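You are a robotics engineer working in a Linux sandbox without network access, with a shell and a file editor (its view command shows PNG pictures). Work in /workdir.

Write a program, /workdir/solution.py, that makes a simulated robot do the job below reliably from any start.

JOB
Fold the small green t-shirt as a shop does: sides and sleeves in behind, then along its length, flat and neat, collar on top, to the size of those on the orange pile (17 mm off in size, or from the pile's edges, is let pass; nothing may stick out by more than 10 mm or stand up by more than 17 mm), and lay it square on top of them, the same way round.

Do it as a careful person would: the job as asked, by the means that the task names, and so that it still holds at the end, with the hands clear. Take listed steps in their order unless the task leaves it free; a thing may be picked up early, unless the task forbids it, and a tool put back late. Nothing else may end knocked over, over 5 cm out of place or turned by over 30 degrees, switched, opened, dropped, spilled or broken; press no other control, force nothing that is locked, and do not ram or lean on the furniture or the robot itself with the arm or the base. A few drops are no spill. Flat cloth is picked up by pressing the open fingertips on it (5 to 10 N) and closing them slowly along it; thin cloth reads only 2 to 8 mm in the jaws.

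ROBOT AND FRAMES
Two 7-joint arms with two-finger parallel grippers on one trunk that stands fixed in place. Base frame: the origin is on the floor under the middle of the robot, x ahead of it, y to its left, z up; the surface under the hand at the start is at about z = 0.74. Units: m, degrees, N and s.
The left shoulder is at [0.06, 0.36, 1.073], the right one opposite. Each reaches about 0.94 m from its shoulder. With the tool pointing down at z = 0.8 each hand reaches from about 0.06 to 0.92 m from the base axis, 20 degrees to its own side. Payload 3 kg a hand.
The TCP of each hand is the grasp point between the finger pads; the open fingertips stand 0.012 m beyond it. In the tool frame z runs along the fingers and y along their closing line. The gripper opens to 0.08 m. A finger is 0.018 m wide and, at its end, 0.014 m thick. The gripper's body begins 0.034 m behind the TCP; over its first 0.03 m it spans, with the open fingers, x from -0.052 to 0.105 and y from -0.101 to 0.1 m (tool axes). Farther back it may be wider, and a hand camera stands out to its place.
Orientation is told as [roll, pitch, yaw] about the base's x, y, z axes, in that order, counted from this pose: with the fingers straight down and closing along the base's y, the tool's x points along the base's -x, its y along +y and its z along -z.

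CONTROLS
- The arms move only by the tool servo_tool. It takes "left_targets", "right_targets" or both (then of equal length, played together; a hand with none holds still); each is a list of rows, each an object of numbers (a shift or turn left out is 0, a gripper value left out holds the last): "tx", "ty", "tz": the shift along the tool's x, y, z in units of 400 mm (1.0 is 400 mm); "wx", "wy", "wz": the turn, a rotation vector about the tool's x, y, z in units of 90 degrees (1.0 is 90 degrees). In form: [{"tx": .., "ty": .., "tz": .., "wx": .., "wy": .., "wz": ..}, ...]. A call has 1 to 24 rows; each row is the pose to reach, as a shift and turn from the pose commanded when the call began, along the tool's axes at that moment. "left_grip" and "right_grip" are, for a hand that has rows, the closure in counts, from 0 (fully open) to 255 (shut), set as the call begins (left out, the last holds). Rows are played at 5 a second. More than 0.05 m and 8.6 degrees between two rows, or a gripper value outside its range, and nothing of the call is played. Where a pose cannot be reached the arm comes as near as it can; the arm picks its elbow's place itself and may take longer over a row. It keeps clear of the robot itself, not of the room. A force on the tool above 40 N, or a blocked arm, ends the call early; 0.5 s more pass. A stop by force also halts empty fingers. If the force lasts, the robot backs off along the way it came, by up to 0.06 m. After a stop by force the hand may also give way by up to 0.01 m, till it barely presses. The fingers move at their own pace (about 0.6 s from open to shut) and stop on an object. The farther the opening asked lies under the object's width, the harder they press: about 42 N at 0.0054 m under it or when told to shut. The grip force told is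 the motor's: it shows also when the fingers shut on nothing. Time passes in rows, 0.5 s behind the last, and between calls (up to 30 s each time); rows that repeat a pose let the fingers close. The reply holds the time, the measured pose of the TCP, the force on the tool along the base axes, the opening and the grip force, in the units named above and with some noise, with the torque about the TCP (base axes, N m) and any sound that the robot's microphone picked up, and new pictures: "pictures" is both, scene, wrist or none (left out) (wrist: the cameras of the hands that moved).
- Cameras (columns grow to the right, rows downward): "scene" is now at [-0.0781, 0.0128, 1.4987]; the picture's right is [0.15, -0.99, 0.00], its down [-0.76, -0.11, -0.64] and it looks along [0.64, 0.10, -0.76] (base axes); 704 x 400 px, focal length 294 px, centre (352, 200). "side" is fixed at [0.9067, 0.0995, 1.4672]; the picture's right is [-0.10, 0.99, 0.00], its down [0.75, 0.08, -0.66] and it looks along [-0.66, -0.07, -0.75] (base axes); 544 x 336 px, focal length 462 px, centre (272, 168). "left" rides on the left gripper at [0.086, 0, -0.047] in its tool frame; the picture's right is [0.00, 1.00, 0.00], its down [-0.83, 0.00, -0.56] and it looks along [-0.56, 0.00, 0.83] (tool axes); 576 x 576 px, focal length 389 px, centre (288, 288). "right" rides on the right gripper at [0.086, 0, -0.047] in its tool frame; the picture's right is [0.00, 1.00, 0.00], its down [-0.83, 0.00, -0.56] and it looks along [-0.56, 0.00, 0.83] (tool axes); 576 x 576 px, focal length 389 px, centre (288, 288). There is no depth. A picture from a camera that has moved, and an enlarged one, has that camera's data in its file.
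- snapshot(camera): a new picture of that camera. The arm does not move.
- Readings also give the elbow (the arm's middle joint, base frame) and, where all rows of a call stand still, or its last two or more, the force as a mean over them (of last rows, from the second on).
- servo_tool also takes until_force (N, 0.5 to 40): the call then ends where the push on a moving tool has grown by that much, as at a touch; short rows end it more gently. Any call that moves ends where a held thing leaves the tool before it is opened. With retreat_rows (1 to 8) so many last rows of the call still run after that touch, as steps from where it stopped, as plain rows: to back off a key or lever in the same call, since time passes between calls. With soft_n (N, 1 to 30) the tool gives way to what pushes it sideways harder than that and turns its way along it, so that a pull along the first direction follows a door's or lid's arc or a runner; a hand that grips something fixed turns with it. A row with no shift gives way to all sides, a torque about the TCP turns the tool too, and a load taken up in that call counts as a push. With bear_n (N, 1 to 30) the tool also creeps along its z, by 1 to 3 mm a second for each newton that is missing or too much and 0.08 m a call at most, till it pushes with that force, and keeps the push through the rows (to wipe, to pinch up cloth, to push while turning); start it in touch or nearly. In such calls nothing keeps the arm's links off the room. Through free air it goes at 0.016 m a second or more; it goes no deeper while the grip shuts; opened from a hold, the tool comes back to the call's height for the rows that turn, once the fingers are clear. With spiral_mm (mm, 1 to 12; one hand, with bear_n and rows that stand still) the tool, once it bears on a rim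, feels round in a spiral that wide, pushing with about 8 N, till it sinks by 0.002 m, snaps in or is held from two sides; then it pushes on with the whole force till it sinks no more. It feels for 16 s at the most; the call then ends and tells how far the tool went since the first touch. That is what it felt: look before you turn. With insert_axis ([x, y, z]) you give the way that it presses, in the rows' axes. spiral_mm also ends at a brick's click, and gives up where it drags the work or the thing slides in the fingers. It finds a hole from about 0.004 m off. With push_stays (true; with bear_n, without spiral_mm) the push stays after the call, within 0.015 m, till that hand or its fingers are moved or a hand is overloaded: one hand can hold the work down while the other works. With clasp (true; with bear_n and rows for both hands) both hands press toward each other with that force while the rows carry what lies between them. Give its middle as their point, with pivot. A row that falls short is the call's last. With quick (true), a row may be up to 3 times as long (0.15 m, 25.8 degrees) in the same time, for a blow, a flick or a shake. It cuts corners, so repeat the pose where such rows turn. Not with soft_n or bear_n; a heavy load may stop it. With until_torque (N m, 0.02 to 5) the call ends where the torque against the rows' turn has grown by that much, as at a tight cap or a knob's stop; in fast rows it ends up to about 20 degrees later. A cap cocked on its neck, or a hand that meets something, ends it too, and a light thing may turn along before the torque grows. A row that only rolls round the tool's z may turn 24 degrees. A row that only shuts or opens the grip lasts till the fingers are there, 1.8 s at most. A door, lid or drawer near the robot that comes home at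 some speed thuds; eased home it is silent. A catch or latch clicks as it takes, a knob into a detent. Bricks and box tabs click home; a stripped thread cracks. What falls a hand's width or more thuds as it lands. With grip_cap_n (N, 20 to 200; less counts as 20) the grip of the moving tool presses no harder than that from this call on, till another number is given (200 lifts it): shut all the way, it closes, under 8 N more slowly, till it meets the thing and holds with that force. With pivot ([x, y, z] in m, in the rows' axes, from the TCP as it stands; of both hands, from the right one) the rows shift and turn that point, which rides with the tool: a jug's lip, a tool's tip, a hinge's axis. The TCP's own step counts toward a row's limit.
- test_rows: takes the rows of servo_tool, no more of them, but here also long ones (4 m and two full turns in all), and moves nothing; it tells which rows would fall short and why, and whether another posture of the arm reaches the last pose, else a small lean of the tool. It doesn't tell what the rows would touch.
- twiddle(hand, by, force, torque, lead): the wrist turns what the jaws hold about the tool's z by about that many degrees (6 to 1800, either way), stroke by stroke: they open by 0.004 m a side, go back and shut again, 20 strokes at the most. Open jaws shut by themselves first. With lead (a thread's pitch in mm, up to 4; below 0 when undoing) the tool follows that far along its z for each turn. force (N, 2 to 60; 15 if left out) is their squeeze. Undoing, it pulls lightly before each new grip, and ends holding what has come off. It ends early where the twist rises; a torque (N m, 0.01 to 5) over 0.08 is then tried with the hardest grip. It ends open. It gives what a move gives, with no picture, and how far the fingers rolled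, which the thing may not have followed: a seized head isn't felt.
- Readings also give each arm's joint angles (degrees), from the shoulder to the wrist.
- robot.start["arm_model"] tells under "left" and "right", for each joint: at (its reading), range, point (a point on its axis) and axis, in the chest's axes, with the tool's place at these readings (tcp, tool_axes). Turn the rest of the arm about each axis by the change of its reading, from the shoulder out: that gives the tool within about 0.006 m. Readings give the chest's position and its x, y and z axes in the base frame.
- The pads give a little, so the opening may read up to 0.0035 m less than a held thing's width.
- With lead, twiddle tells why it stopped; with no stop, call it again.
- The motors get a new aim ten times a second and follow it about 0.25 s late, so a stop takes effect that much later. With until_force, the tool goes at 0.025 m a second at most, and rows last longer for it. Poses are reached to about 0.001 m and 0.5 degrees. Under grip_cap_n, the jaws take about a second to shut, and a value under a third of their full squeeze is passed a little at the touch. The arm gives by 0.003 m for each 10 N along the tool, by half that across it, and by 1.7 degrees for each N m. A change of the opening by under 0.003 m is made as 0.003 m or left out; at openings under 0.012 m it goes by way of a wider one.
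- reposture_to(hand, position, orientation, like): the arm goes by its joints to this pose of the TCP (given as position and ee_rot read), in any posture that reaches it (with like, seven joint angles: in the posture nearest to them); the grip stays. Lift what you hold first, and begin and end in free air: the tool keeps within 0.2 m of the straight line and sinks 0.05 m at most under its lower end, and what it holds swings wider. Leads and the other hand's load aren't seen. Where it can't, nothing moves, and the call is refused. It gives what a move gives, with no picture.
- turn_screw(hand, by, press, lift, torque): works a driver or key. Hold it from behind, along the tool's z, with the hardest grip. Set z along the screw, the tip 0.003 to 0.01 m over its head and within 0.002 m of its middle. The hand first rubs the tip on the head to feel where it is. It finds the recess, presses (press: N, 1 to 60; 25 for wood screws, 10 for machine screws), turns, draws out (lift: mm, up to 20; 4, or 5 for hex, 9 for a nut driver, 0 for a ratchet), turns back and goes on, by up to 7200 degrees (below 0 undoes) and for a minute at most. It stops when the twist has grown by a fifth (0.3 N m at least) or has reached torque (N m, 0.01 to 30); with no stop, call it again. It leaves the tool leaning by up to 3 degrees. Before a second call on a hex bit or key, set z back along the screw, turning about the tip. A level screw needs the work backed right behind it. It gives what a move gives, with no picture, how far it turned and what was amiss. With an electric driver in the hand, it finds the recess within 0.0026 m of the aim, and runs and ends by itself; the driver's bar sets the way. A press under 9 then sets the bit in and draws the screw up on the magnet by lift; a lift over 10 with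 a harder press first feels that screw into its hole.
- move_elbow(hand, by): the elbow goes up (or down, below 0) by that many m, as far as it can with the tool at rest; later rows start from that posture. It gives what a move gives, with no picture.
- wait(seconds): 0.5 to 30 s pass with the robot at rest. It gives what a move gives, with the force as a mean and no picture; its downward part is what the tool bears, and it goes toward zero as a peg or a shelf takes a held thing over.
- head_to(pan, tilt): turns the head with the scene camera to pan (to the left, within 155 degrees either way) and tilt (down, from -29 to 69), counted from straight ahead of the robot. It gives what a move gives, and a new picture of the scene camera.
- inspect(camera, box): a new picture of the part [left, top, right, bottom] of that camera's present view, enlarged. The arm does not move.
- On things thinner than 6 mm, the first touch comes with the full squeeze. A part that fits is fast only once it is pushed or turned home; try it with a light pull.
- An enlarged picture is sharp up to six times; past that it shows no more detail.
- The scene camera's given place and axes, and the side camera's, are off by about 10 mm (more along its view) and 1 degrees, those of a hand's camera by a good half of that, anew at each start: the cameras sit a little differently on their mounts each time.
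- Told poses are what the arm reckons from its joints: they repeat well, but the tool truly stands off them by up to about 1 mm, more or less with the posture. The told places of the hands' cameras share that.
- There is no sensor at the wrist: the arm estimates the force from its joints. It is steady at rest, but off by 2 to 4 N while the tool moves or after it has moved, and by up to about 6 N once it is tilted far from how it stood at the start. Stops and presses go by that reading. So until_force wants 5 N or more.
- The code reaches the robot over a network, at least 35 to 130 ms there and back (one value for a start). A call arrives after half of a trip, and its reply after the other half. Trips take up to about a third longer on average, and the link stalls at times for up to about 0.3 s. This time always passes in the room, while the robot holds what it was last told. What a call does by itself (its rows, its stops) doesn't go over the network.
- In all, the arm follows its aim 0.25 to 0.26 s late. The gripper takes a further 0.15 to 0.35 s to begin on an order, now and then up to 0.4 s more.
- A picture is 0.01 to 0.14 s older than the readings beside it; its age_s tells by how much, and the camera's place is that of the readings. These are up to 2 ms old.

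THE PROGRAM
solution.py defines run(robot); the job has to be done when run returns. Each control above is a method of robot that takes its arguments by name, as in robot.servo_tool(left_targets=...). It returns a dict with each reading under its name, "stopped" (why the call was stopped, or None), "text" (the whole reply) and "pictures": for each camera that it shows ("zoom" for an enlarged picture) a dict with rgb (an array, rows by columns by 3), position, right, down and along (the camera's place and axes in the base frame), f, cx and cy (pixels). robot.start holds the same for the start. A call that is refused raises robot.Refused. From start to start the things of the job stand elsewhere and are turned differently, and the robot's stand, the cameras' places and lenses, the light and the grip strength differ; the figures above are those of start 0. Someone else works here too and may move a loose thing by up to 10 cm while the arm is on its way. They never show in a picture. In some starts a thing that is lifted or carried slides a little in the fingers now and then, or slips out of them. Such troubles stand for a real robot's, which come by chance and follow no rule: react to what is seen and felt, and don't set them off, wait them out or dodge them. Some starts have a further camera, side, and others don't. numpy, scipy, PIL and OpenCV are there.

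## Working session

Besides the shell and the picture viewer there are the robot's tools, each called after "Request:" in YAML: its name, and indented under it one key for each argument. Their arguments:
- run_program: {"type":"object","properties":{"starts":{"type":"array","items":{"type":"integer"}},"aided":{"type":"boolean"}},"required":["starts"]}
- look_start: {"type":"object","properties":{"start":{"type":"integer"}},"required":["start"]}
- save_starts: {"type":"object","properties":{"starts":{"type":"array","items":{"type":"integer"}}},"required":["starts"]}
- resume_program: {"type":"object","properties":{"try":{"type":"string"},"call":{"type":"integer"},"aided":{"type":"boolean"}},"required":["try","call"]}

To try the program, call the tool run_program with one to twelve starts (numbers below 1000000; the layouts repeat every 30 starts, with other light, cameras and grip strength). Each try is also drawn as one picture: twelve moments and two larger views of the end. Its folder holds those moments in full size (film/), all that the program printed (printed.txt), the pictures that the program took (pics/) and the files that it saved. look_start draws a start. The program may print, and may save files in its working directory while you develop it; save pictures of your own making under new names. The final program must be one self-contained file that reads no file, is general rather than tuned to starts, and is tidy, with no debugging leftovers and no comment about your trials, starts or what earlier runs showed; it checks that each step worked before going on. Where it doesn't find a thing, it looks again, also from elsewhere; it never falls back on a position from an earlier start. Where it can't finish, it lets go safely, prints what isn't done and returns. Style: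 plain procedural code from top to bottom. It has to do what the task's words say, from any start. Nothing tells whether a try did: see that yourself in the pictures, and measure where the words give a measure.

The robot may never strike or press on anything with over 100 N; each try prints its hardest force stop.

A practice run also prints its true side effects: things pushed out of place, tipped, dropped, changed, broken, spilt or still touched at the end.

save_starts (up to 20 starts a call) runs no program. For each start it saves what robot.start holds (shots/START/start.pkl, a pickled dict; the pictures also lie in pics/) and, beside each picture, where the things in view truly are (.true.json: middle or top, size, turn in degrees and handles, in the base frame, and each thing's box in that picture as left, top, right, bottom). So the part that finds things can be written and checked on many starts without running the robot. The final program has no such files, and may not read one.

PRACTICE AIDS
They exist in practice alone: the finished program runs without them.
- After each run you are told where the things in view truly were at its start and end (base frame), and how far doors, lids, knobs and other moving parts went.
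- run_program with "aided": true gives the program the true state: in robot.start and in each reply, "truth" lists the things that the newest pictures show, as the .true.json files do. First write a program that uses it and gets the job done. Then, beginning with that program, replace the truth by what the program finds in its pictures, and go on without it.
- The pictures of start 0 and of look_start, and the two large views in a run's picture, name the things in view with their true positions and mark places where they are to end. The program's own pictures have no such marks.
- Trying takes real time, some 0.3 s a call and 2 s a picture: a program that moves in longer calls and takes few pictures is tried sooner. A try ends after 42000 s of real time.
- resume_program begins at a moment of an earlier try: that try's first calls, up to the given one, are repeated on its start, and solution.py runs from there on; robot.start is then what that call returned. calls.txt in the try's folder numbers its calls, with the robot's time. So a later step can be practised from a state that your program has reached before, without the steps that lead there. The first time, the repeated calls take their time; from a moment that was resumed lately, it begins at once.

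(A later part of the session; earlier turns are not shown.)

```bash
cd /workdir && cat tools/alllaid.py | head -50; cat tools/at.sh; for r in 188 193 197 202 203 204 205 207 208 209; do echo == $r; grep -E "^# [0-9]+ (pile|laid|ends|top) " runs/026_start$r/log.txt | head -12; done
```

```text
# alllaid.py out pat width cols [first|all|last]: face-down packet and laid views for every laying
import sys;sys.path.insert(0,'/workdir/tools')
from sheet import *
out,pat,w,cols=sys.argv[1],sys.argv[2],int(sys.argv[3]),int(sys.argv[4]); kinds=(sys.argv[5] if len(sys.argv)>5 else 'down,laid').split(',')
sl=eval('slice(%s)'%sys.argv[6]) if len(sys.argv)>6 else slice(None)
items=[]
def view(d,n,mid,z,half=0.15):
    r=load(d+'/r%03d.pkl'%n); p=list(r['pictures'].values())[0]
    t=[t for t in r.get('truth') or [] if 'green' in t['name']]
    if mid is None: mid=t[0]['centre'][:2] if t else (0.62,0.08)
    im=ortho(p,mid,half,600,z=z)[...,::-1]; im=np.clip(im*(215/max(np.percentile(im,85),50)),0,255).astype(np.uint8)
    return im,d.split('start')[1]+':%d'%n+(' z%d'%round(t[0]['top_z']*1000-(782 if z>0.78 else 740)) if t else '')
for d in sorted(sum([glob.glob('/workdir/runs/'+q) for q in pat.split(',')],[]),key=lambda s:int(re.findall(r'start(\d+)',s)[0])):
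    cur={}; lay=False
    for l in open(d+'/log.txt'):
        w_=l.split()
        if 'lay_on_pile' in l and 'let_go' in l and not lay: lay=True; cur=dict(cur); items.append(cur)
        if len(w_)>3 and w_[0]=='#' and w_[2]=='strip': cur={'strip':(d,int(w_[1]),None,0.748,0.24)}; lay=False
        if len(w_)>3 and w_[0]=='#' and w_[2]=='packet':
            if lay: cur.setdefault('laid0',(d,int(w_[1]),eval(w_[3]),0.795)); cur['laid']=(d,int(w_[1]),eval(w_[3]),0.795)
            else: cur.setdefault('first',(d,int(w_[1]),eval(w_[3]),0.752)); cur['down']=(d,int(w_[1]),eval(w_[3]),0.752)
items=items[sl]; al=[]; blank=(np.zeros((8,8,3),np.uint8),'')
for i in range(0,len(items),cols):
    for k in kinds: al+=([view(*it[k]) if k in it else blank for it in items[i:i+cols]]+[blank]*cols)[:cols]
cv2.imwrite(out,mont([a for a,b in al],cols,w,[b for a,b in al])); print(len(items))
#!/bin/bash
# at.sh run_start from to
awk -v a=$2 -v b=$3 '/^\[[0-9]+\]/{n=substr($1,2)+0} n>=a&&n<=b' /workdir/runs/$1/log.txt | grep -vE "${4:-T green|T orange|XXX}" | sed -E 's/ w=[0-9]+//; s/<(spread_out|fold_and_lay|persist|run|experiment)//g; s/-0\.([],])/0\1/g; s/0\.([],])/0\1/g' | cut -c1-260
== 188
# 32 pile [0.7046,-0.4104] -16.73 [0.2229,0.1873] [0.0137,0.0181,0.0187,0.0147] True
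# 34 pile [0.7056,-0.4122] -16.12 [0.2256,0.1859] [0.0135,0.0202,0.0173,0.0156] True
# 158 pile [0.7054,-0.4122] -16.52 [0.225,0.1854] [0.0132,0.0194,0.0173,0.0158] True
# 160 pile [0.7053,-0.4121] -16.26 [0.2232,0.1878] [0.0134,0.0187,0.0189,0.0167] True
# 167 pile [0.7013,-0.2092] 24.56 [0.2237,0.1868] [0.0155,0.0128,0.0203,0.0169] True
# 194 top 0.0305 0.0235 [-0.027,0.018]
# 196 ends [[-0.0002,0.0156],[0.0102,-0.0011]] [0.0154,0.0091]
# 196 laid [0.0156,0.001,0.007]
# 218 pile [0.7009,-0.209] 24.51 [0.2237,0.1865] [0.0153,0.0133,0.02,0.0168] True
# 220 pile [0.7015,-0.2075] 24.99 [0.2229,0.1886] [0.0154,0.0134,0.0205,0.0165] True
# 227 pile [0.7184,-0.4212] -18.47 [0.2254,0.1856] [0.0144,0.0196,0.017,0.0156] True
== 193
# 32 pile [0.612,-0.3485] 19.86 [0.2244,0.1861] [0.0159,0.0127,0.0194,0.0168] True
# 126 pile [0.6102,-0.3497] 19.98 [0.2245,0.1853] [0.0147,0.0137,0.0211,0.0166] True
# 155 top 0.0295 0.024 [0.035,0.018]
# 157 ends [[0.0022,0.0059],[0.0004,-0.0021]] [0.008,-0.0017]
# 157 laid [0.008,0.,0.0055]
# 159 pile [0.6133,-0.3506] 21.05 [0.2418,0.1955] [0.0135,0.0142,0.0191,0.0226] True
== 197
# 32 pile [0.6166,-0.4183] -158.4 [0.2192,0.1878] [0.0147,0.0246,0.0203,0.0158] True
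# 123 pile [0.615,-0.4205] -159 [0.2192,0.1851] [0.0152,0.0242,0.0181,0.0166] True
# 226 pile [0.6151,-0.4208] -159 [0.2192,0.1849] [0.0153,0.0228,0.0178,0.0169] True
# 228 pile [0.6126,-0.4234] -158.3 [0.2241,0.1888] [0.0174,0.0114,0.0185,0.0189] True
# 234 pile [0.5873,-0.3599] -155.5 [0.2199,0.1864] [0.0152,0.023,0.0195,0.0169] True
# 261 top 0.031 0.0245 [-0.031,-0.019]
# 263 ends [[0.0107,0.0079],[0.0047,0.0025]] [0.0186,0.0071]
# 263 laid [0.0186,0.005,0.0065]
# 283 pile [0.5874,-0.3605] -155.1 [0.2197,0.1866] [0.0147,0.0241,0.0197,0.017] True
# 285 pile [0.5881,-0.3592] -154.9 [0.2192,0.1892] [0.015,0.0176,0.0205,0.017] True
# 291 pile [0.6133,-0.419] -158.7 [0.2192,0.185] [0.0155,0.0255,0.0183,0.0168] True
== 202
# 32 pile [0.5122,-0.4056] -23.72 [0.2253,0.1901] [0.0125,0.0208,0.0148,0.0173] False
# 34 pile [0.5113,-0.4063] -23.82 [0.2258,0.186] [0.011,0.0206,0.0183,0.0161] True
# 151 pile [0.5115,-0.406] -24.26 [0.2251,0.1856] [0.01,0.0195,0.0175,0.0166] True
# 153 pile [0.512,-0.4074] -23.76 [0.2249,0.1891] [0.0115,0.0198,0.0193,0.0164] True
# 159 pile [0.5396,-0.3037] -3.651 [0.2253,0.1864] [0.0129,0.0195,0.0168,0.016] True
# 188 top 0.0305 0.0255 [0.025,-0.07]
# 190 ends [[0.003,0.0025],[0.0092,-0.0044]] [0.0055,0.0048]
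# 190 laid [0.0092,0.,0.005]
# 192 pile [0.5384,-0.3099] -5.442 [0.2419,0.1974] [0.0131,0.0223,0.0255,0.0087] True
# 194 pile [0.5388,-0.309] -4.821 [0.2439,0.2021] [0.0076,0.0238,0.0284,0.0106] False
# 204 pile [0.5074,-0.4143] -27.02 [0.2419,0.1977] [0.0133,0.0213,0.0256,0.0094] True
== 203
# 32 pile [0.5181,-0.2281] 21.13 [0.2241,0.1861] [0.0182,0.013,0.019,0.02] False
# 34 pile [0.5163,-0.2277] 21.67 [0.2208,0.1842] [0.0155,0.0136,0.0182,0.016] True
# 141 pile [0.517,-0.2276] 21.8 [0.2201,0.1843] [0.015,0.0149,0.0185,0.0162] True
# 170 top 0.0305 0.0225 [-0.006,0.066]
# 172 ends [[-0.0033,0.0132],[0.0124,-0.0018]] [0.0099,0.0107]
# 172 laid [0.0132,0.,0.008]
# 174 pile [0.5238,-0.229] 16.44 [0.241,0.1986] [0.0124,0.0134,0.0193,0.0254] True
== 204
# 32 pile [0.6603,-0.3013] -10.14 [0.2261,0.1882] [0.0119,0.0188,0.0183,0.0165] True
# 126 pile [0.6611,-0.302] -9.84 [0.2265,0.1877] [0.012,0.0197,0.017,0.0154] True
# 128 pile [0.6615,-0.3017] -10.17 [0.2257,0.1909] [0.0117,0.0187,0.0192,0.0169] True
# 134 pile [0.6625,-0.1965] 9.086 [0.2262,0.1876] [0.0157,0.0122,0.0194,0.0167] True
# 161 top 0.034 0.028 [-0.048,-0.003]
# 163 ends [[-0.0067,0.01],[-0.0015,-0.0009]] [0.0034,-0.0023]
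# 163 laid [0.01,0.,0.006]
# 165 pile [0.6707,-0.1942] 8.801 [0.2401,0.1956] [0.0139,0.013,0.0214,0.0162] True
# 167 pile [0.6702,-0.1927] 8.301 [0.2433,0.1909] [0.015,0.0068,0.0192,0.0171] False
# 173 pile [0.6664,-0.3068] -13.94 [0.2399,0.1957] [0.0129,0.0215,0.0165,0.0134] True
== 205
# 32 pile [0.7008,-0.4109] 4.582 [0.2251,0.1896] [0.0183,0.0127,0.0188,0.0174] True
# 34 pile [0.7027,-0.4116] 4.207 [0.2263,0.1879] [0.0156,0.0119,0.0195,0.017] True
# 156 pile [0.702,-0.411] 3.933 [0.2257,0.1875] [0.0159,0.0118,0.0189,0.0169] True
# 287 pile [0.7024,-0.4111] 4.003 [0.2263,0.1876] [0.016,0.0115,0.0192,0.0174] True
# 289 pile [0.7025,-0.4117] 4.374 [0.2256,0.1908] [0.0169,0.012,0.0191,0.0189] True
# 295 pile [0.67,-0.258] 23.41 [0.2258,0.1882] [0.0153,0.0137,0.021,0.017] True
# 322 top 0.0335 0.028 [0.017,-0.07]
# 324 ends [[0.0106,0.014],[0.0014,0.0103]] [0.0247,0.0117]
# 324 laid [0.0247,0.002,0.0055]
== 207
# 32 pile [0.5887,-0.3321] 27.19 [0.2271,0.1867] [0.0156,0.016,0.0211,0.0174] True
# 164 pile [0.5873,-0.3326] 26.75 [0.225,0.1864] [0.0158,0.0169,0.0187,0.0167] True
# 193 top 0.0315 0.027 [0.036,-0.068]
# 195 ends [[-0.0003,0.009],[-0.0053,0.0116]] [0.0087,0.0063]
# 195 laid [0.0116,0.001,0.0045]
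# 197 pile [0.589,-0.3234] 29.96 [0.2414,0.1997] [0.0103,0.0121,0.0277,0.0231] True
== 208
# 32 pile [0.6403,-0.3638] 0. [0.2236,0.1865] [0.0159,0.0125,0.0189,0.0174] True
# 139 pile [0.6404,-0.364] 0. [0.2238,0.185] [0.0156,0.0108,0.0187,0.0169] True
# 141 pile [0.6411,-0.3643] 0.2575 [0.2232,0.189] [0.0172,0.0121,0.0188,0.019] True
# 147 pile [0.6306,-0.2586] 11.58 [0.2238,0.1859] [0.016,0.0133,0.0188,0.017] True
# 174 top 0.0275 0.022 [-0.012,-0.066]
# 176 ends [[-0.004,0.0073],[-0.0005,0.0011]] [0.0033,0.0006]
# 176 laid [0.0073,0.001,0.0055]
# 178 pile [0.6364,-0.2568] 10.87 [0.2384,0.1956] [0.0094,0.0095,0.0181,0.0226] True
# 180 pile [0.6352,-0.2539] 11.48 [0.2404,0.1873] [0.009,0.0041,0.0163,0.0211] False
# 186 pile [0.6429,-0.3701] -4.324 [0.239,0.1954] [0.0093,0.0183,0.0232,0.0092] True
== 209
# 32 pile [0.6698,-0.2883] -9.935 [0.2251,0.1877] [0.0119,0.0189,0.0182,0.0164] True
# 140 pile [0.6701,-0.2887] -9.847 [0.2263,0.1873] [0.0123,0.0199,0.0172,0.0156] True
# 142 pile [0.67,-0.2884] -10.15 [0.225,0.1904] [0.012,0.0188,0.019,0.0169] True
# 148 pile [0.6722,-0.1836] 9.245 [0.2265,0.1872] [0.0149,0.0125,0.0211,0.0169] True
# 175 top 0.0355 0.027 [-0.012,-0.068]
# 177 ends [[0.0016,-0.001],[0.0161,0.0137]] [0.0006,0.0299]
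# 177 laid [0.0299,0.015,0.0085]
# 197 pile [0.6718,-0.184] 9.116 [0.2258,0.1872] [0.0151,0.0124,0.0203,0.0165] True
# 199 pile [0.6723,-0.1835] 9.444 [0.2269,0.1912] [0.0161,0.0144,0.0216,0.0166] True
# 205 pile [0.6741,-0.2869] -11.09 [0.2257,0.1879] [0.0117,0.0187,0.0171,0.017] True
```

```bash
cd /workdir && python tools/alllaid.py view/a026.png '026_*' 260 8 strip,first,down,laid; python tools/res.py '026_*' 2>&1 | head -40
```

```text
10
188) 146:201x165 z41 | 154:203x165 z40 | 169:203x165 z40 | 180:203x180 z78 | 196:204x181 z73 | LAID 196:204x181 z31 [[-104, -86], [102, -102], [100, 90], [-102, 84]]
193) 114:199x159 z40 | 122:190x166 z40 | 128:190x166 z40 | 141:204x168 z80 | 157:205x169 z73 | LAID 157:205x169 z31 [[-103, -84], [103, -82], [92, 94], [-113, 77]] | 161:205x169 z73
194) 
197) 222:192x168 z41 | 236:192x168 z41 | 247:205x172 z80 | 263:210x170 z75 | LAID 263:210x170 z33 [[-100, -89], [111, -87], [112, 84], [-98, 82]]
202) 133:198x163 z37 | 149:199x163 z36 | 163:199x163 z36 | 174:197x171 z77 | 190:203x169 z71 | LAID 190:203x169 z29 [[-111, -84], [91, -95], [97, 72], [-106, 89]] | 206:203x170 z71
203) 123:194x164 z38 | 139:196x163 z38 | 143:196x163 z38 | 156:201x176 z80 | 172:214x167 z75 | LAID 172:214x167 z33 [[-109, -80], [117, -82], [105, 79], [-98, 94]] | 176:214x167 z75
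204) 114:180x170 z41 | 122:179x171 z36 | 136:179x171 z36 | 147:199x169 z81 | 163:203x169 z74 | LAID 163:203x169 z32 [[-100, -82], [99, -87], [105, 91], [-103, 80]] | 175:203x170 z74
205) 275:196x175 z43 | 283:195x174 z42 | 297:195x174 z42 | 308:209x164 z79 | 324:203x170 z74 | LAID 324:203x170 z32 [[-96, -88], [115, -59], [74, 107], [-117, 81]]
206) 
207) 152:188x165 z41 | 160:183x169 z41 | 166:183x169 z41 | 179:195x175 z77 | 195:197x174 z72 | LAID 195:197x174 z30 [[-97, -85], [100, -64], [91, 108], [-106, 92]] | 199:197x174 z72
208) 127:183x176 z37 | 135:182x177 z37 | 149:182x177 z37 | 160:207x172 z76 | 176:208x172 z72 | LAID 176:208x172 z30 [[-110, -81], [99, -94], [102, 87], [-106, 85]] | 188:207x173 z72
209) 130:175x171 z47 | 138:182x167 z44 | 150:182x167 z44 | 161:195x176 z81 | 177:192x178 z76 | LAID 177:192x178 z34 [[-103, -85], [77, -105], [91, 86], [-114, 81]]
```

View /workdir/view/a026.png

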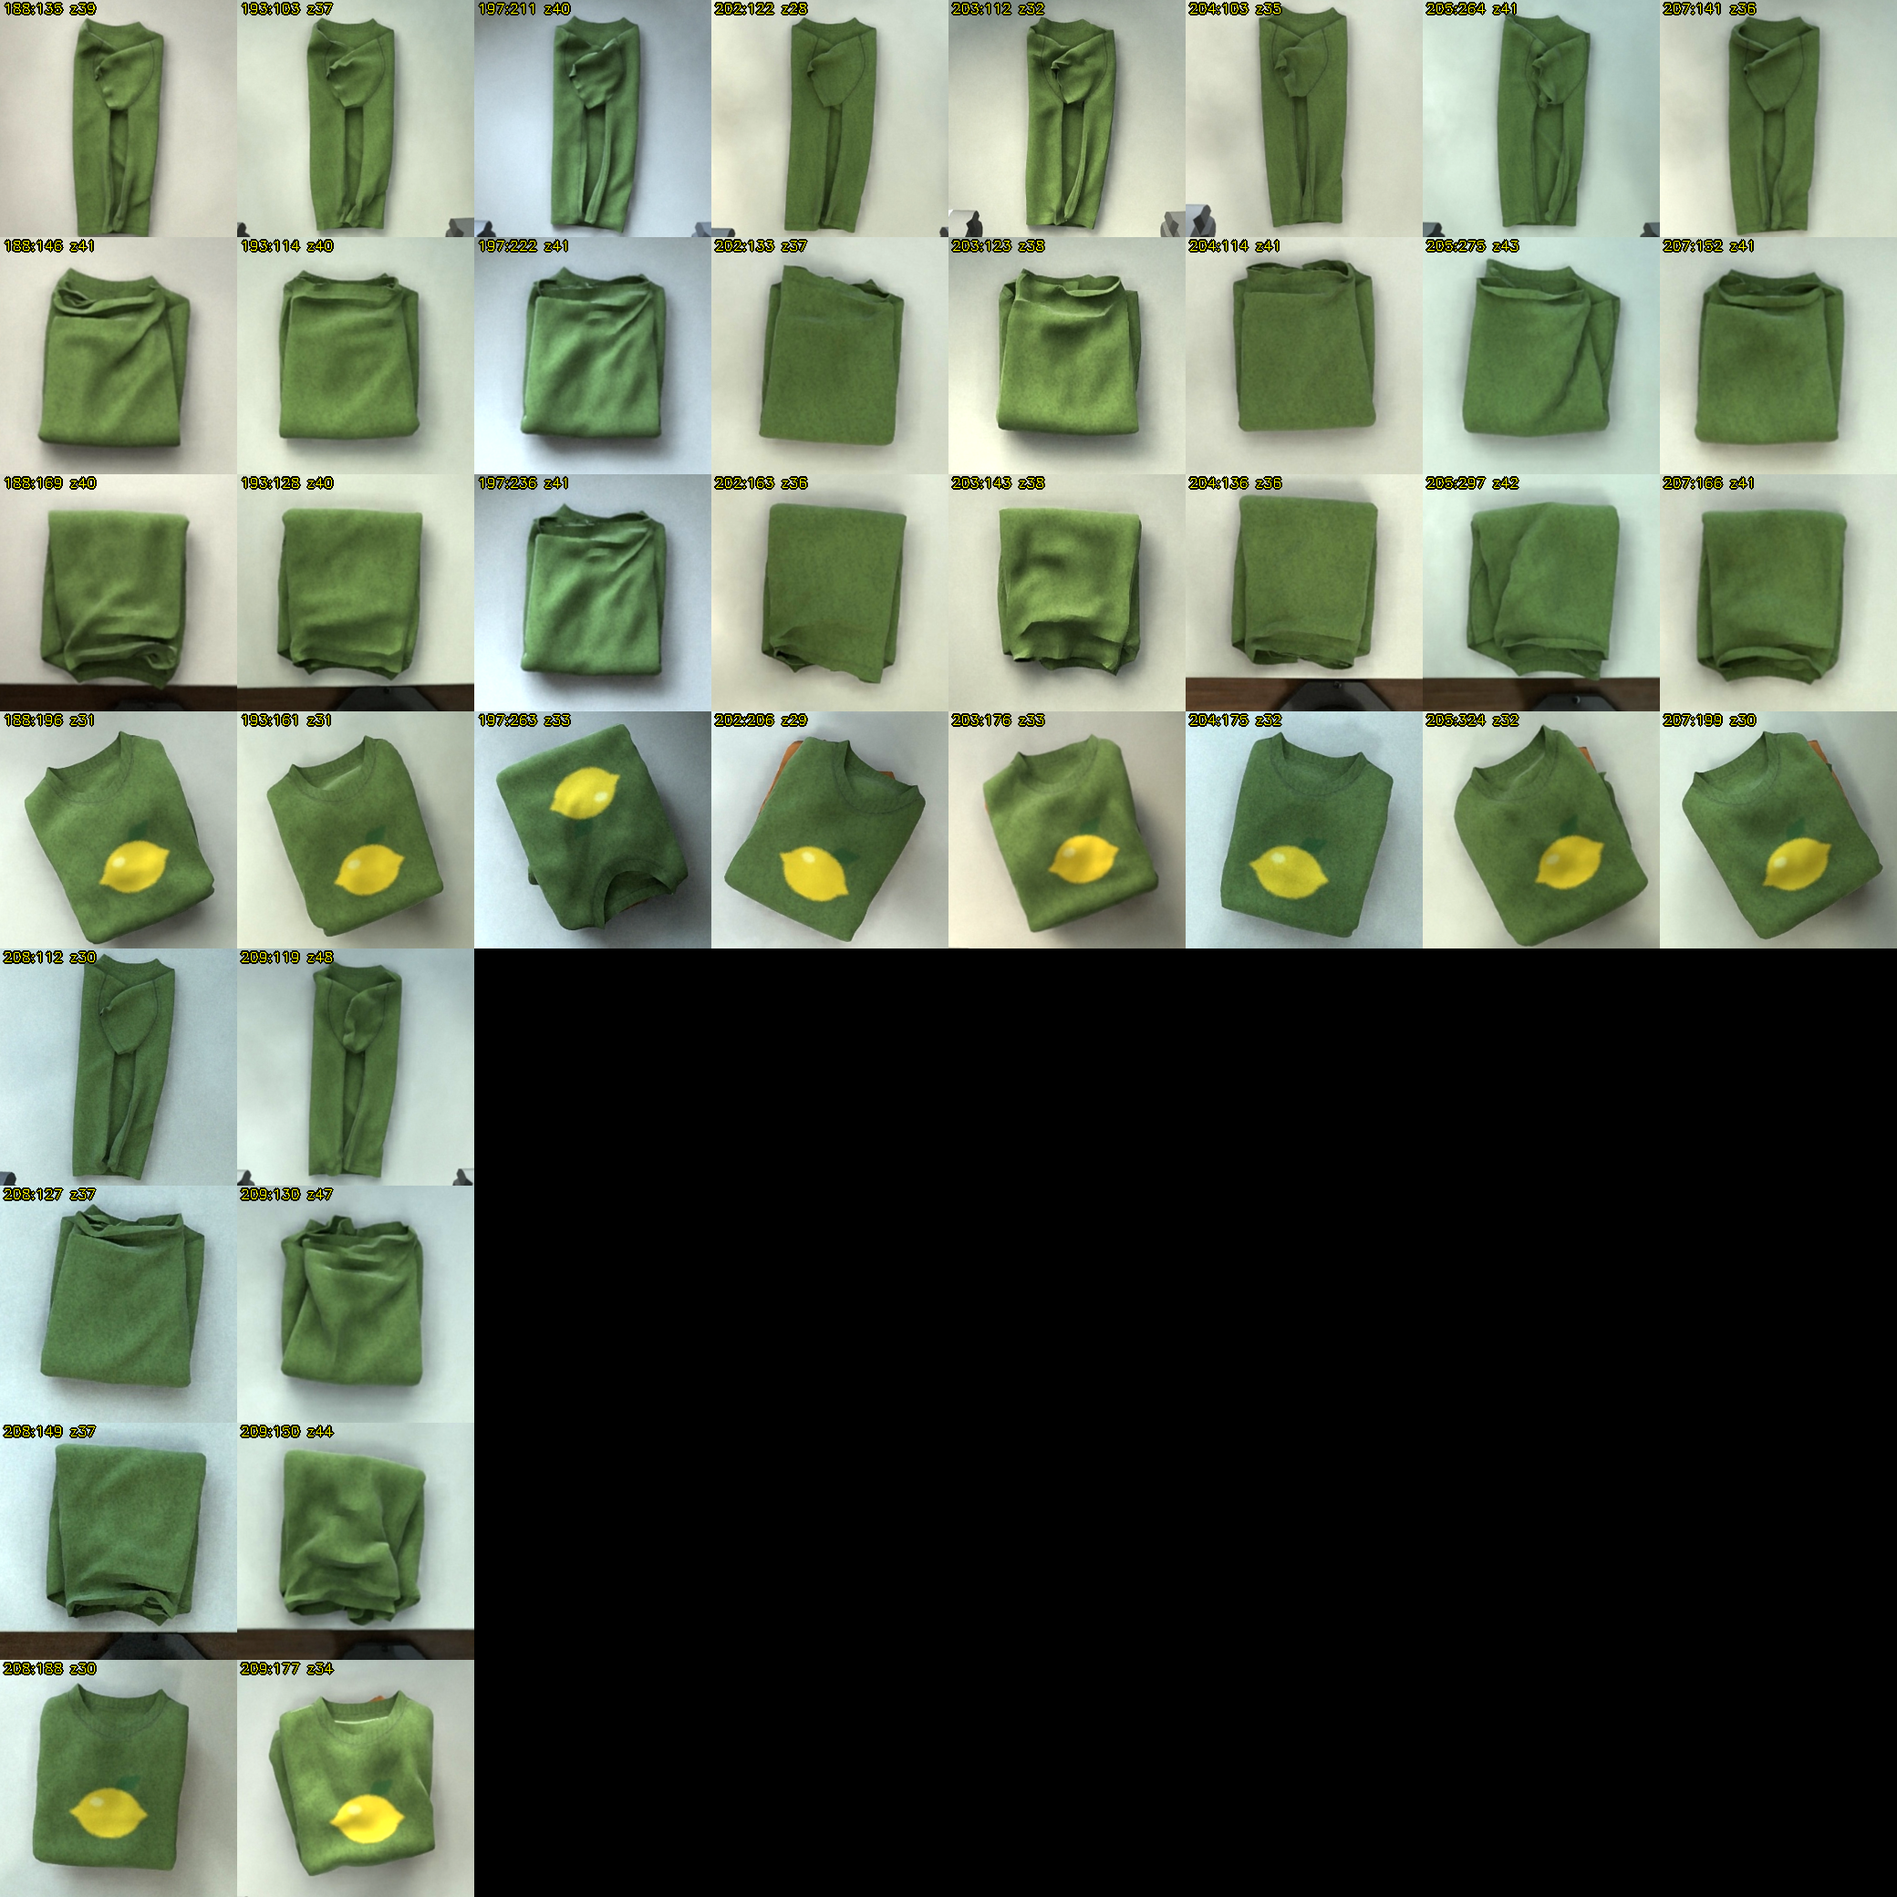

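```bash
cd /workdir && echo 197; tools/at.sh 026_start197 106 116; echo; echo 205; tools/at.sh 026_start205 138 149
```

```text
197
[106] t=187.4 pinch<carry_side<fold_side l:[0.4338,-0.0922,0.7591][0,-20,3] F[0,0,0] w0.0399 r:[0.7208,-0.1592,0.7583][0,0,3] F[0,1,2] w0.0399 
    q [58,37,-9,120,-44,16,96] [6,51,12,90,-15,40,22]
[107] t=188.6 stay<pinch<carry_side<fold_side l:[0.4355,-0.0932,0.7568][0,-20,3] F[-3,0,7] w0.0403 r:[0.7207,-0.1592,0.7548][0,0,3] F[0,0,4] w0.0399 
    q [58,37,-9,120,-43,16,96] [6,52,12,90,-15,40,22]
[108] t=194.1 stay<pinch<carry_side<fold_side l:[0.4358,-0.0923,0.7572][0,-20,3] F[-2,2,6] w0.003 r:[0.721,-0.1587,0.7546][0,0,3] F[2,1,6] w0.0033 
    q [58,37,-9,120,-43,15,96] [6,52,12,90,-15,40,22]
# 108 pinch [0.0033,0.003]
[109] t=197.7 carry<carry_side<fold_side l:[0.4296,-0.0132,0.7618][0,-20,3] F[-1,0,4] w0.003 r:[0.7093,0.0628,0.7689][2,-3,3] F[1,0,2] w0.0033 
    q [62,32,-19,132,-54,6,102] [25,64,12,64,-15,50,37]
[110] t=198.9 stay<let_go<carry_side<fold_side l:[0.4286,-0.0133,0.7602][0,-20,3] F[-2,0,2] w0.0201 r:[0.7094,0.0625,0.7676][2,-3,3] F[1,-1,2] w0.0201 
    q [62,32,-19,132,-53,7,103] [25,65,12,64,-15,50,37]
[111] t=200.5 let_go<carry_side<fold_side l:[0.4281,0.0231,0.8208][0,-20,3] F[-2,1,1] w0.0201 r:[0.7077,0.0976,0.8267][4,-7,3] F[1,-1,-1] w0.0201 
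    q [61,20,-21,141,-50,10,94] [27,60,13,65,-14,49,39]
[112] t=203.9 travel<look_down<search<find_shirt l:[0.5477,0.0479,1.173][0,34,180] F[-2,1,0] w0.0799 r:[0.4001,-0.5196,1.053][0,0,60] F[3,-1,1] w0.0795 
    q [61,-11,-23,124,-36,44,-122] [-18,-30,-7,151,-4,59,-82]
[113] t=203.9 photograph<look_down<search<find_shirt<find_shirt 
# 113 strip [0.178,0.1772,0.1692,0.1612,0.1414] 0.4352 [-0.997,-0.0771]
[114] t=208.5 travel<pinch<pinch_pair<fold_length l:[0.4262,0.0881,0.8844][9,-15,-89] F[2,2,-3] w0.0521 r:[0.4288,-0.0461,0.8801][-6,-14,94] F[6,0,-1] w0.0515 STOP stopped in row 10 (left hand): the arm was blocked (arm near the other arm); the commanded pose 
    TXT stops so far: 1
    TXT stopped in row 10 (left hand): the arm was blocked (arm near the other arm); the commanded pose is now the measured one
    q [8,2,32,155,30,7,-78] [25,6,17,149,26,12,-76]
# PRINT 114 This attempt is given up: a move was stopped: stopped in row 10 (left hand): the arm was blocked (arm near the other arm); the commanded pose is now the measured one.
[115] t=209.7 stay<put_down_and_clear l:[0.4231,0.0848,0.8886][10,-15,-90] F[0,1,0] w0.0399 r:[0.4268,-0.0458,0.883][-7,-15,94] F[1,0,0] w0.0396 
    TXT stops so far: 1
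    q [8,2,33,155,31,7,-78] [25,6,18,149,26,12,-76]
[116] t=212.2 park<put_down_and_clear l:[0.4001,0.5197,1.051][0,0,-60] F[-1,0,0] w0.0799 r:[0.4266,-0.045,0.8835][-7,-15,94] F[1,-1,0] w0.0396 
    TXT stops so far: 1
    q [-30,-29,5,151,3,59,-88] [25,6,18,149,26,12,-76]

205
[138] t=247.2 stay<pinch<carry_side<fold_side l:[0.4923,-0.1037,0.7567][0,-20,1] F[0,2,9] w0.0034 r:[0.7836,-0.1404,0.7575][0,0,1] F[-2,0,7] w0.0036 
    q [37,42,10,110,-58,24,97] [10,63,11,67,-12,51,21]
# 138 pinch [0.0036,0.0034]
[139] t=249.4 carry<carry_side<fold_side l:[0.4881,0.0104,0.7614][0,-20,1] F[-1,1,5] w0.0034 r:[0.7791,0.0062,0.7675][6,-12,0] F[-2,0,1] w0.0034 
    q [34,34,1,125,-70,13,104] [21,67,10,62,-13,38,32]
[140] t=255.8 stay<let_go<carry_side<fold_side l:[0.4881,0.0102,0.7613][0,-20,1] F[1,0,1] w0.0204 r:[0.7787,0.0057,0.7659][6,-12,0] F[-2,-2,0] w0.0204 
    q [34,34,1,125,-70,13,104] [21,67,10,63,-13,38,32]
[141] t=257.5 let_go<carry_side<fold_side l:[0.4874,0.0456,0.8191][0,-20,1] F[0,0,0] w0.0204 r:[0.7778,0.0409,0.826][8,-16,0] F[-1,1,-1] w0.0204 
    q [29,22,4,134,-63,14,94] [23,61,10,65,-13,37,35]
[142] t=261.0 travel<look_down<search<find_shirt l:[0.5938,0.0501,1.173][0,34,180] F[0,0,0] w0.0801 r:[0.4006,-0.5204,1.051][0,0,60] F[0,0,-1] w0.0798 
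    q [18,-4,15,118,-26,40,-131] [-22,-29,-3,151,-2,58,-84]
[143] t=261.0 photograph<look_down<search<find_shirt<find_shirt 
# 143 strip [0.1679,0.163,0.163,0.162,0.152] 0.4347 [-1.,-0.0095]
[144] t=265.2 travel<pinch<pinch_pair<fold_length l:[0.4769,0.1193,0.8095][8,-16,-90] F[1,0,0] w0.0521 r:[0.4817,-0.0034,0.8098][-8,-16,92] F[-2,0,0] w0.0518 
    q [10,20,24,145,46,1,-104] [22,27,17,136,9,3,-63]
[145] t=267.8 pinch<pinch_pair<fold_length l:[0.4777,0.118,0.7608][8,-16,-91] F[0,-1,1] w0.0521 r:[0.4814,-0.0039,0.7601][-8,-16,92] F[-1,1,0] w0.0518 
    q [4,32,29,142,46,-7,-108] [24,35,16,133,8,-3,-63]
[146] t=268.9 stay<pinch<pinch_pair<fold_length l:[0.4785,0.1172,0.7595][8,-16,-91] F[0,1,7] w0.0518 r:[0.4814,-0.0036,0.7591][-8,-16,92] F[-2,-2,6] w0.0521 
    q [5,32,29,141,46,-6,-108] [23,35,16,133,8,-2,-63]
[147] t=271.1 stay<pinch<pinch_pair<fold_length l:[0.4789,0.1171,0.7572][8,-16,-91] F[0,-1,2] w0.0064 r:[0.4836,-0.0016,0.7572][-9,-16,92] F[0,2,1] w0.0039 STOP stopped in row 1 (left hand): the force on the tool passed its limit at 43 N (the readings are from
    TXT stops so far: 1, the hardest at 43 N
    TXT stopped in row 1 (left hand): the force on the tool passed its limit at 43 N (the readings are from after the stop); the commanded pose is now the measured one
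    q [4,32,29,141,46,-7,-108] [24,36,15,133,8,-4,-62]
# PRINT 147 This attempt is given up: a move was stopped: stopped in row 1 (left hand): the force on the tool passed its limit at 43 N (the readings are from after the stop); the commanded pose is now the measured one.
[148] t=272.5 stay<put_down_and_clear l:[0.481,0.1175,0.7588][8,-16,-91] F[5,1,4] w0.0395 r:[0.4858,-0.0022,0.759][-9,-16,92] F[5,0,6] w0.0392 
    TXT stops so far: 1, the hardest at 43 N
    q [5,32,29,141,46,-7,-108] [24,35,15,133,8,-3,-63]
[149] t=274.9 park<put_down_and_clear l:[0.3983,0.519,1.048][0,0,-60] F[1,-1,0] w0.0795 r:[0.4848,-0.0022,0.7589][-9,-16,92] F[4,0,6] w0.0395 
    TXT stops so far: 1, the hardest at 43 N
    q [-18,-30,-6,151,-4,58,-82] [24,35,15,133,8,-3,-63]
```

```bash
cd /workdir && echo 206; tools/at.sh 026_start206 94 112; grep -E "survey|# [0-9]+ pile" runs/026_start206/log.txt; grep " look " runs/026_start206/log.txt
```

```text
206
[94] t=167.9 travel<look_down<search<find_shirt l:[0.4975,0.1764,1.173][0,34,-180] F[-3,0,-1] w0.0796 r:[0.4006,-0.5198,1.05][0,0,60] F[2,0,1] w0.0798 
    q [17,-31,8,145,-17,35,-144] [-28,-29,3,151,2,58,-86]
[95] t=167.9 photograph<look_down<search<find_shirt<find_shirt 
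[96] t=169.6 travel<look_down<search<find_shirt l:[0.4917,0.1745,1.173][0,34,180] F[-2,1,-1] w0.0796 r:[0.3999,-0.5204,1.05][0,0,60] F[1,-1,-1] w0.0798 
    q [18,-32,8,145,-17,36,-144] [-28,-29,3,151,2,58,-87]
[97] t=169.6 photograph<look_down<search<find_shirt<find_shirt 
# 97 look shoulders 0.6386 0.9492 0.545 False 0.1019 [0.1579,0.1577]
[98] t=174.1 travel<pinch<pinch_pair<hold_by_hem l:[0.725,0.3143,0.8114][-3,0,-91] F[-2,0,0] w0.0396 r:[0.7201,0.046,0.8109][3,-12,88] F[-1,1,0] w0.0398 
    q [6,42,-2,96,3,45,-89] [15,62,22,66,-10,52,-57]
[99] t=176.9 pinch<pinch_pair<hold_by_hem l:[0.7221,0.3153,0.7581][-3,0,-91] F[0,-1,1] w0.0396 r:[0.7195,0.0437,0.7567][3,-12,88] F[1,-1,0] w0.0398 
    q [7,48,-3,95,4,40,-90] [16,68,22,64,-10,48,-58]
[100] t=178.2 stay<pinch<pinch_pair<hold_by_hem l:[0.7223,0.3145,0.7542][-3,0,-91] F[0,0,3] w0.0396 r:[0.7197,0.0443,0.7557][3,-12,88] F[-4,-4,7] w0.0391 
    q [7,48,-3,95,4,40,-90] [16,68,21,64,-10,48,-58]
[101] t=179.6 stay<pinch<pinch_pair<hold_by_hem l:[0.7221,0.3145,0.7553][-3,0,-91] F[-3,0,6] w0.0037 r:[0.7191,0.0463,0.7559][3,-12,89] F[-2,0,8] w0.0032 
    q [7,48,-4,95,4,40,-90] [16,68,22,62,-10,49,-58]
# 101 pinch [0.0037,0.0032]
[102] t=183.4 carry<carry_pair<lift_to<lay_toward_robot l:[0.6311,0.3039,1.166][0,0,-91] F[0,-1,0] w0.0037 r:[0.6293,0.0352,1.165][0,0,90] F[1,1,-2] w0.0032 
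    q [8,2,-2,102,0,76,-85] [20,28,21,67,-10,86,-50]
[103] t=184.9 carry<carry_pair<pull_taut<lay_toward_robot l:[0.631,0.3177,1.17][0,0,-91] F[0,-3,0] w0.0037 r:[0.6309,0.0205,1.17][0,0,90] F[1,3,-2] w0.0032 
    q [7,2,-3,102,0,77,-86] [19,26,21,69,-9,86,-51]
# 103 span 0.2682 0.2972
[104] t=188.2 carry<carry_pair<lift_to<lay_toward_robot l:[0.9359,0.3168,1.181][50,-2,-91] F[-2,0,-3] w0.0032 r:[0.9145,0.0231,1.182][-66,-22,104] F[0,2,-1] w0.003 
    TXT right hand out of reach, approached as far as the arm can: row 12 (row 12: the arm is stretched; short by 0.022 m and 6.0 degrees)
    q [5,41,-4,63,5,26,-90] [21,68,11,26,-15,19,-61]
# PRINT 104 Spreading the shirt: a hand fell short of its place.
[105] t=193.0 put_down_and_clear l:[0.6431,0.3146,0.8096][0,0,-90] F[-1,-3,2] w0.0032 r:[0.6193,0.0237,0.8127][0,0,90] F[0,2,-2] w0.003 
    q [8,30,-4,119,4,30,-88] [20,44,16,96,-16,43,-46]
[106] t=194.6 stay<put_down_and_clear l:[0.6431,0.3145,0.8089][0,0,-90] F[0,-2,1] w0.0403 r:[0.6191,0.0232,0.8102][0,0,90] F[1,0,-2] w0.04 
    q [8,30,-4,119,3,30,-88] [20,44,16,96,-16,43,-46]
[107] t=197.3 park<put_down_and_clear l:[0.6433,0.3142,0.8087][0,0,-91] F[-1,0,-1] w0.0403 r:[0.4009,-0.5204,1.05][0,0,60] F[0,0,-1] w0.08 
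    q [8,30,-4,119,3,30,-88] [-17,-29,-8,151,-4,58,-82]
[108] t=198.3 park<put_down_and_clear l:[0.6434,0.3143,0.8087][0,0,-90] F[0,0,-1] w0.0403 r:[0.3999,-0.5199,1.05][0,0,60] F[0,1,-2] w0.08 
    q [8,30,-4,119,3,30,-88] [-23,-29,-2,151,-1,58,-84]
[109] t=200.5 park<put_down_and_clear l:[0.3998,0.52,1.05][0,0,-60] F[0,0,1] w0.08 r:[0.4002,-0.5198,1.05][0,0,60] F[1,0,0] w0.08 
    q [-8,-30,-16,151,-9,59,-78] [-23,-29,-2,151,-1,58,-84]
[110] t=201.8 park<put_down_and_clear l:[0.4,0.5199,1.05][0,0,-60] F[-1,-2,2] w0.08 r:[0.4002,-0.5201,1.05][0,0,60] F[-2,2,0] w0.08 
    q [-24,-29,-2,151,-1,58,-84] [-23,-29,-2,151,-1,58,-84]
[111] t=204.5 travel<look_down<search<find_shirt l:[0.5895,0.1687,1.172][0,34,180] F[-1,0,0] w0.08 r:[0.4,-0.5202,1.05][0,0,60] F[-1,0,-1] w0.08 
    q [11,-15,10,131,-16,33,-148] [-23,-29,-2,151,-1,58,-84]
[112] t=204.5 photograph<look_down<search<find_shirt<find_shirt 
# 112 look hem 0.387 0.7597 0.5733 False 0.0417 [0.2129,0.1574]
# 16 survey left 7 [0.0001,0.0003,-0.0031,0.0026,-0.0122,0.0049,0.4183,0.0007] 0.4101
# 30 survey right 7 [-0.0033,0.002,-0.0074,0.0015,-0.0059,0.0017,0.4176,-0.0083] 0.7322
# 32 pile [0.7099,-0.2294] -19.44 [0.2238,0.1888] [0.012,0.0186,0.0182,0.0166] True
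# 34 pile [0.7124,-0.2291] -19.45 [0.225,0.1861] [0.0114,0.0196,0.0175,0.0155] True
# 38 look None 0.2539 0.4984 0.6086 False 0.0348 [0.1569,0.0268]
# 56 look ends 0.2911 0.4641 0.6249 False 0.0312 [0.1618,0.0742]
# 83 look ends 0.5335 0.6668 0.9457 False 0.1035 [0.2488,0.2485]
# 97 look shoulders 0.6386 0.9492 0.545 False 0.1019 [0.1579,0.1577]
# 112 look hem 0.387 0.7597 0.5733 False 0.0417 [0.2129,0.1574]
# 135 look ends 0.4091 0.5857 0.7106 False 0.0782 [0.2413,0.1839]
# 158 look ends 0.4306 0.6233 0.8767 False 0.0837 [0.2467,0.2062]
# 172 look shoulders 0.5806 0.966 0.6193 False 0.0936 [0.1947,0.2179]
# 188 look hem 0.3782 0.769 0.576 False 0.042 [0.2294,0.1565]
# 211 look ends 0.4309 0.6871 0.827 False 0.0803 [0.2374,0.1859]
# 223 look shoulders 0.6467 0.987 0.5615 True 0.0988 [0.2143,0.1956]
# 238 look hem 0.3498 0.7024 0.6401 False 0.0446 [0.2213,0.1605]
# 261 look ends 0.4548 0.6178 0.8484 False 0.0798 [0.2416,0.1857]
# 275 look shoulders 0.6649 0.9574 0.5862 True 0.1048 [0.2223,0.2208]
# 290 look hem 0.3729 0.7426 0.6527 False 0.048 [0.1615,0.2172]
# 313 look ends 0.4791 0.661 0.8171 False 0.0811 [0.2448,0.1821]
```

```bash
cd /workdir && grep -E "survey|# [0-9]+ pile| look |PRINT| fold " runs/026_start194/log.txt | head -30; tools/at.sh 026_start194 108 116; tools/at.sh 026_start194 129 132; tools/at.sh 026_start194 226 228
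```

```text
# 16 survey left 6 [-0.0006,0.0043,-0.01,0.0129,-0.0004,0.0034,0.5191,-0.0064] 0.7025
# 30 survey right 6 [0.0027,-0.0037,0.0038,0.0066,0.008,-0.0001,0.5165,-0.0076] 0.3172
# 32 pile [0.7963,-0.3612] -13.77 [0.2257,0.1863] [0.0166,0.0173,0.0169,0.0161] True
# 34 pile [0.7989,-0.3635] -13.69 [0.227,0.1879] [0.0121,0.0199,0.0175,0.0159] True
# 36 look None 0.2549 0.5068 0.6283 False 0.0345 [0.1,0.1572]
# 63 look ends 0.4344 0.6605 0.9269 False 0.1005 [0.246,0.2296]
# 77 look shoulders 0.6403 0.9617 0.5563 False 0.0913 [0.1678,0.2569]
# 89 look hem 0.9766 0.9816 0.779 False 0.1303 [0.1823,0.1811]
# 96 look brush 0.875 0.9797 0.7911 False 0.1285 [0.1992,0.1673]
# 112 look hem 0.9605 0.9019 0.824 False 0.1318 [0.1853,0.1811]
# PRINT 115 Spreading the shirt: a hand would strike the table or the pile.
# 122 look brush 0.956 0.9135 0.8225 False 0.1315 [0.1846,0.1814]
# 124 fold 1 0.173 0.115 0.0855
# 124 fold 1 0.1463 0.412 0.0685
# PRINT 131 This attempt is given up: a hand would strike the table or the pile.
# 140 pile [0.7985,-0.3642] -13.72 [0.2265,0.1875] [0.0117,0.0197,0.0173,0.0155] True
# 142 look None 0.6442 0.7691 0.695 False 0.0998 [0.0831,0.1793]
# 151 look ends 0.254 0.4682 0.6348 False 0.0312 [0.1605,0.0191]
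# 174 look ends 0.4018 0.6045 0.6552 False 0.0788 [0.2813,0.177]
# 197 look ends 0.3965 0.5866 0.85 True 0.0928 [0.1492,0.1587]
# 209 look shoulders 0.6161 0.9962 0.5669 True 0.0949 [0.2209,0.2397]
# 223 look hem 0.9556 0.9938 0.8059 True 0.1327 [0.2044,0.1818]
# PRINT 228 Spreading the shirt: a move was stopped: stopped in row 12 (left hand): the arm was blocked (arm near the other arm); the commanded pose is now the measured one.
# 235 look side 0.9603 0.9869 0.7967 True 0.1325 [0.2033,0.1822]
# PRINT 238 Spreading the shirt: a move was stopped: stopped in row 12 (left hand): the arm was blocked (arm near the other arm); the commanded pose is now the measured one.
# 245 look side 0.9604 0.9949 0.8075 True 0.1324 [0.2031,0.1825]
# 254 look ends 0.2622 0.4708 0.6478 False 0.0281 [0.1603,0.0493]
# 279 look ends 0.6753 0.9656 0.5893 False 0.097 [0.25,0.2021]
# 293 look hem 0.697 0.8853 0.8224 False 0.127 [0.2341,0.1839]
# PRINT 293 Spreading the shirt: the cloth lies out of reach.
[108] t=194.5 carry<carry_pair<lay_toward_robot<hold_by_hem l:[0.5713,0.2036,0.7594][0,0,-90] F[0,0,-1] w0.0026 r:[0.5724,-0.1023,0.7582][0,0,90] F[2,2,1] w0.0036 
    q [1,33,14,128,-21,21,-58] [8,38,17,119,-24,26,-46]
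[109] t=200.1 stay<let_go<lay_toward_robot<hold_by_hem l:[0.5712,0.2032,0.7595][0,0,-90] F[0,2,-1] w0.0205 r:[0.5724,-0.1022,0.7583][0,0,90] F[1,0,0] w0.0195 
    q [1,33,14,127,-21,22,-58] [8,38,17,119,-24,26,-46]
[110] t=201.6 let_go<lay_toward_robot<hold_by_hem l:[0.5315,0.2034,0.8195][0,0,-90] F[-1,-1,-1] w0.0205 r:[0.532,-0.1029,0.818][0,0,90] F[2,-1,0] w0.0195 
    q [-3,20,19,137,-16,24,-60] [5,26,22,129,-20,28,-47]
[111] t=203.9 travel<look_down<search<find_shirt l:[0.6707,0.0495,1.173][0,34,180] F[0,2,-2] w0.0798 r:[0.4004,-0.5186,1.052][0,0,60] F[2,-1,0] w0.0796 
    q [-1,8,32,104,-32,42,-132] [-25,-29,0,151,0,58,-85]
[112] t=203.9 photograph<look_down<search<find_shirt<find_shirt 
# 112 look hem 0.9605 0.9019 0.824 False 0.1318 [0.1853,0.1811]
[113] t=208.1 travel<brush_sleeve l:[0.7924,0.1296,0.8153][0,-8,-91] F[0,2,0] w0.0304 r:[0.8334,-0.116,0.8147][0,32,145] F[0,0,1] w0.0296 
    q [4,59,18,68,-9,53,-72] [14,62,11,65,-53,45,-92]
[114] t=210.9 brush_sleeve l:[0.7928,0.1302,0.7606][0,-8,-91] F[0,-1,-2] w0.0304 r:[0.8334,-0.1161,0.8148][0,32,146] F[0,0,0] w0.0296 
    q [5,66,17,64,-10,50,-73] [14,62,11,65,-53,45,-92]
[115] t=212.7 stay<brush_sleeve l:[0.7945,0.1287,0.7542][0,-8,-91] F[0,2,6] w0.0299 r:[0.8333,-0.1161,0.8148][0,32,146] F[0,0,0] w0.0296 
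    q [5,67,17,63,-10,50,-73] [14,62,11,65,-53,45,-92]
# PRINT 115 Spreading the shirt: a hand would strike the table or the pile.
[116] t=213.7 stay<put_down_and_clear l:[0.7948,0.1285,0.7542][0,-8,-91] F[2,2,7] w0.039 r:[0.8332,-0.1162,0.8151][0,32,145] F[0,0,0] w0.0395 
    q [6,67,17,63,-10,50,-73] [14,62,11,65,-53,45,-92]
[129] t=236.1 stay<pinch<carry_side<fold_side l:[0.8562,0.2071,0.7562][0,-16,-3] F[-3,1,6] w0.0047 r:[0.5577,0.1942,0.7563][0,-20,-3] F[0,-2,7] w0.0031 
    q [15,68,-7,63,6,33,6] [31,60,24,80,-59,42,89]
# 129 pinch [0.0047,0.0031]
[130] t=238.7 carry<carry_side<fold_side l:[0.8468,0.0716,0.7626][-4,-27,-1] F[0,3,0] w0.0047 r:[0.5504,0.0807,0.7613][0,-20,-2] F[0,-1,3] w0.0031 
    q [21,70,-1,61,-11,22,28] [21,47,22,104,-65,31,94]
[131] t=239.9 stay<let_go<carry_side<fold_side l:[0.846,0.0714,0.7615][-4,-27,-1] F[-1,2,-1] w0.0198 r:[0.5494,0.0804,0.7601][0,-20,-2] F[-1,-1,2] w0.02 
    q [21,70,-1,61,-11,22,28] [21,47,22,104,-66,30,94]
# PRINT 131 This attempt is given up: a hand would strike the table or the pile.
[132] t=245.4 stay<put_down_and_clear l:[0.846,0.0714,0.7618][-4,-27,-1] F[-1,2,-1] w0.0395 r:[0.5494,0.0803,0.7603][0,-20,-2] F[-1,-1,2] w0.04 
    q [21,70,-1,62,-11,22,28] [21,47,22,104,-66,30,94]
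[226] t=445.0 all_in_reach<<genexpr><side_paths<carry_side<turn_over l:[0.6702,0.0497,1.173][0,34,180] F[-2,1,-1] w0.0801 r:[0.4002,-0.5194,1.05][0,0,60] F[1,-1,1] w0.0801 
    TXT left hand would fall short: row 6, 7 (row 6: the arm would meet the other arm; short by 0.051 m and 0.0 degrees; another posture of the arm reaches the last pose)
    TXT right hand would fall short: row 9, 10, 11 (row 9: the arm would meet the other arm; short by 0.114 m and 6.0 degrees; no clear posture reaches the last pose from here)
[227] t=445.0 all_in_reach<<genexpr><side_paths<carry_side<turn_over l:[0.6702,0.0497,1.173][0,34,180] F[-2,1,-1] w0.0801 r:[0.4002,-0.5194,1.05][0,0,60] F[1,-1,1] w0.0801 
    TXT left hand would fall short: row 6, 7 (row 6: the arm would meet the other arm; short by 0.073 m and 0.0 degrees; another posture of the arm reaches the last pose)
    TXT right hand would fall short: row 10, 11 (row 10: the arm would meet the other arm; short by 0.066 m and 63.0 degrees; no clear posture reaches the last pose from here)
[228] t=451.8 travel<pinch<carry_side<turn_over l:[0.7211,-0.0807,0.912][9,-19,-25] F[1,2,-5] w0.04 r:[0.5259,-0.1543,0.9004][-3,-17,7] F[0,-2,-1] w0.04 STOP stopped in row 12 (left hand): the arm was blocked (arm near the other arm); the commanded pose is n
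    TXT left hand out of reach, approached as far as the arm can: row 11 (row 11: the arm would meet the other arm; short by 0.008 m and 4.0 degrees)
    TXT right hand out of reach, approached as far as the arm can: row 11 (row 11: the arm would meet the other arm; short by 0.013 m and 2.0 degrees)
    TXT stops so far: 1
    TXT stopped in row 12 (left hand): the arm was blocked (arm near the other arm); the commanded pose is now the measured one
    q [-1,65,60,73,-77,63,44] [-20,9,41,143,-42,19,52]
# PRINT 228 Spreading the shirt: a move was stopped: stopped in row 12 (left hand): the arm was blocked (arm near the other arm); the commanded pose is now the measured one.
```

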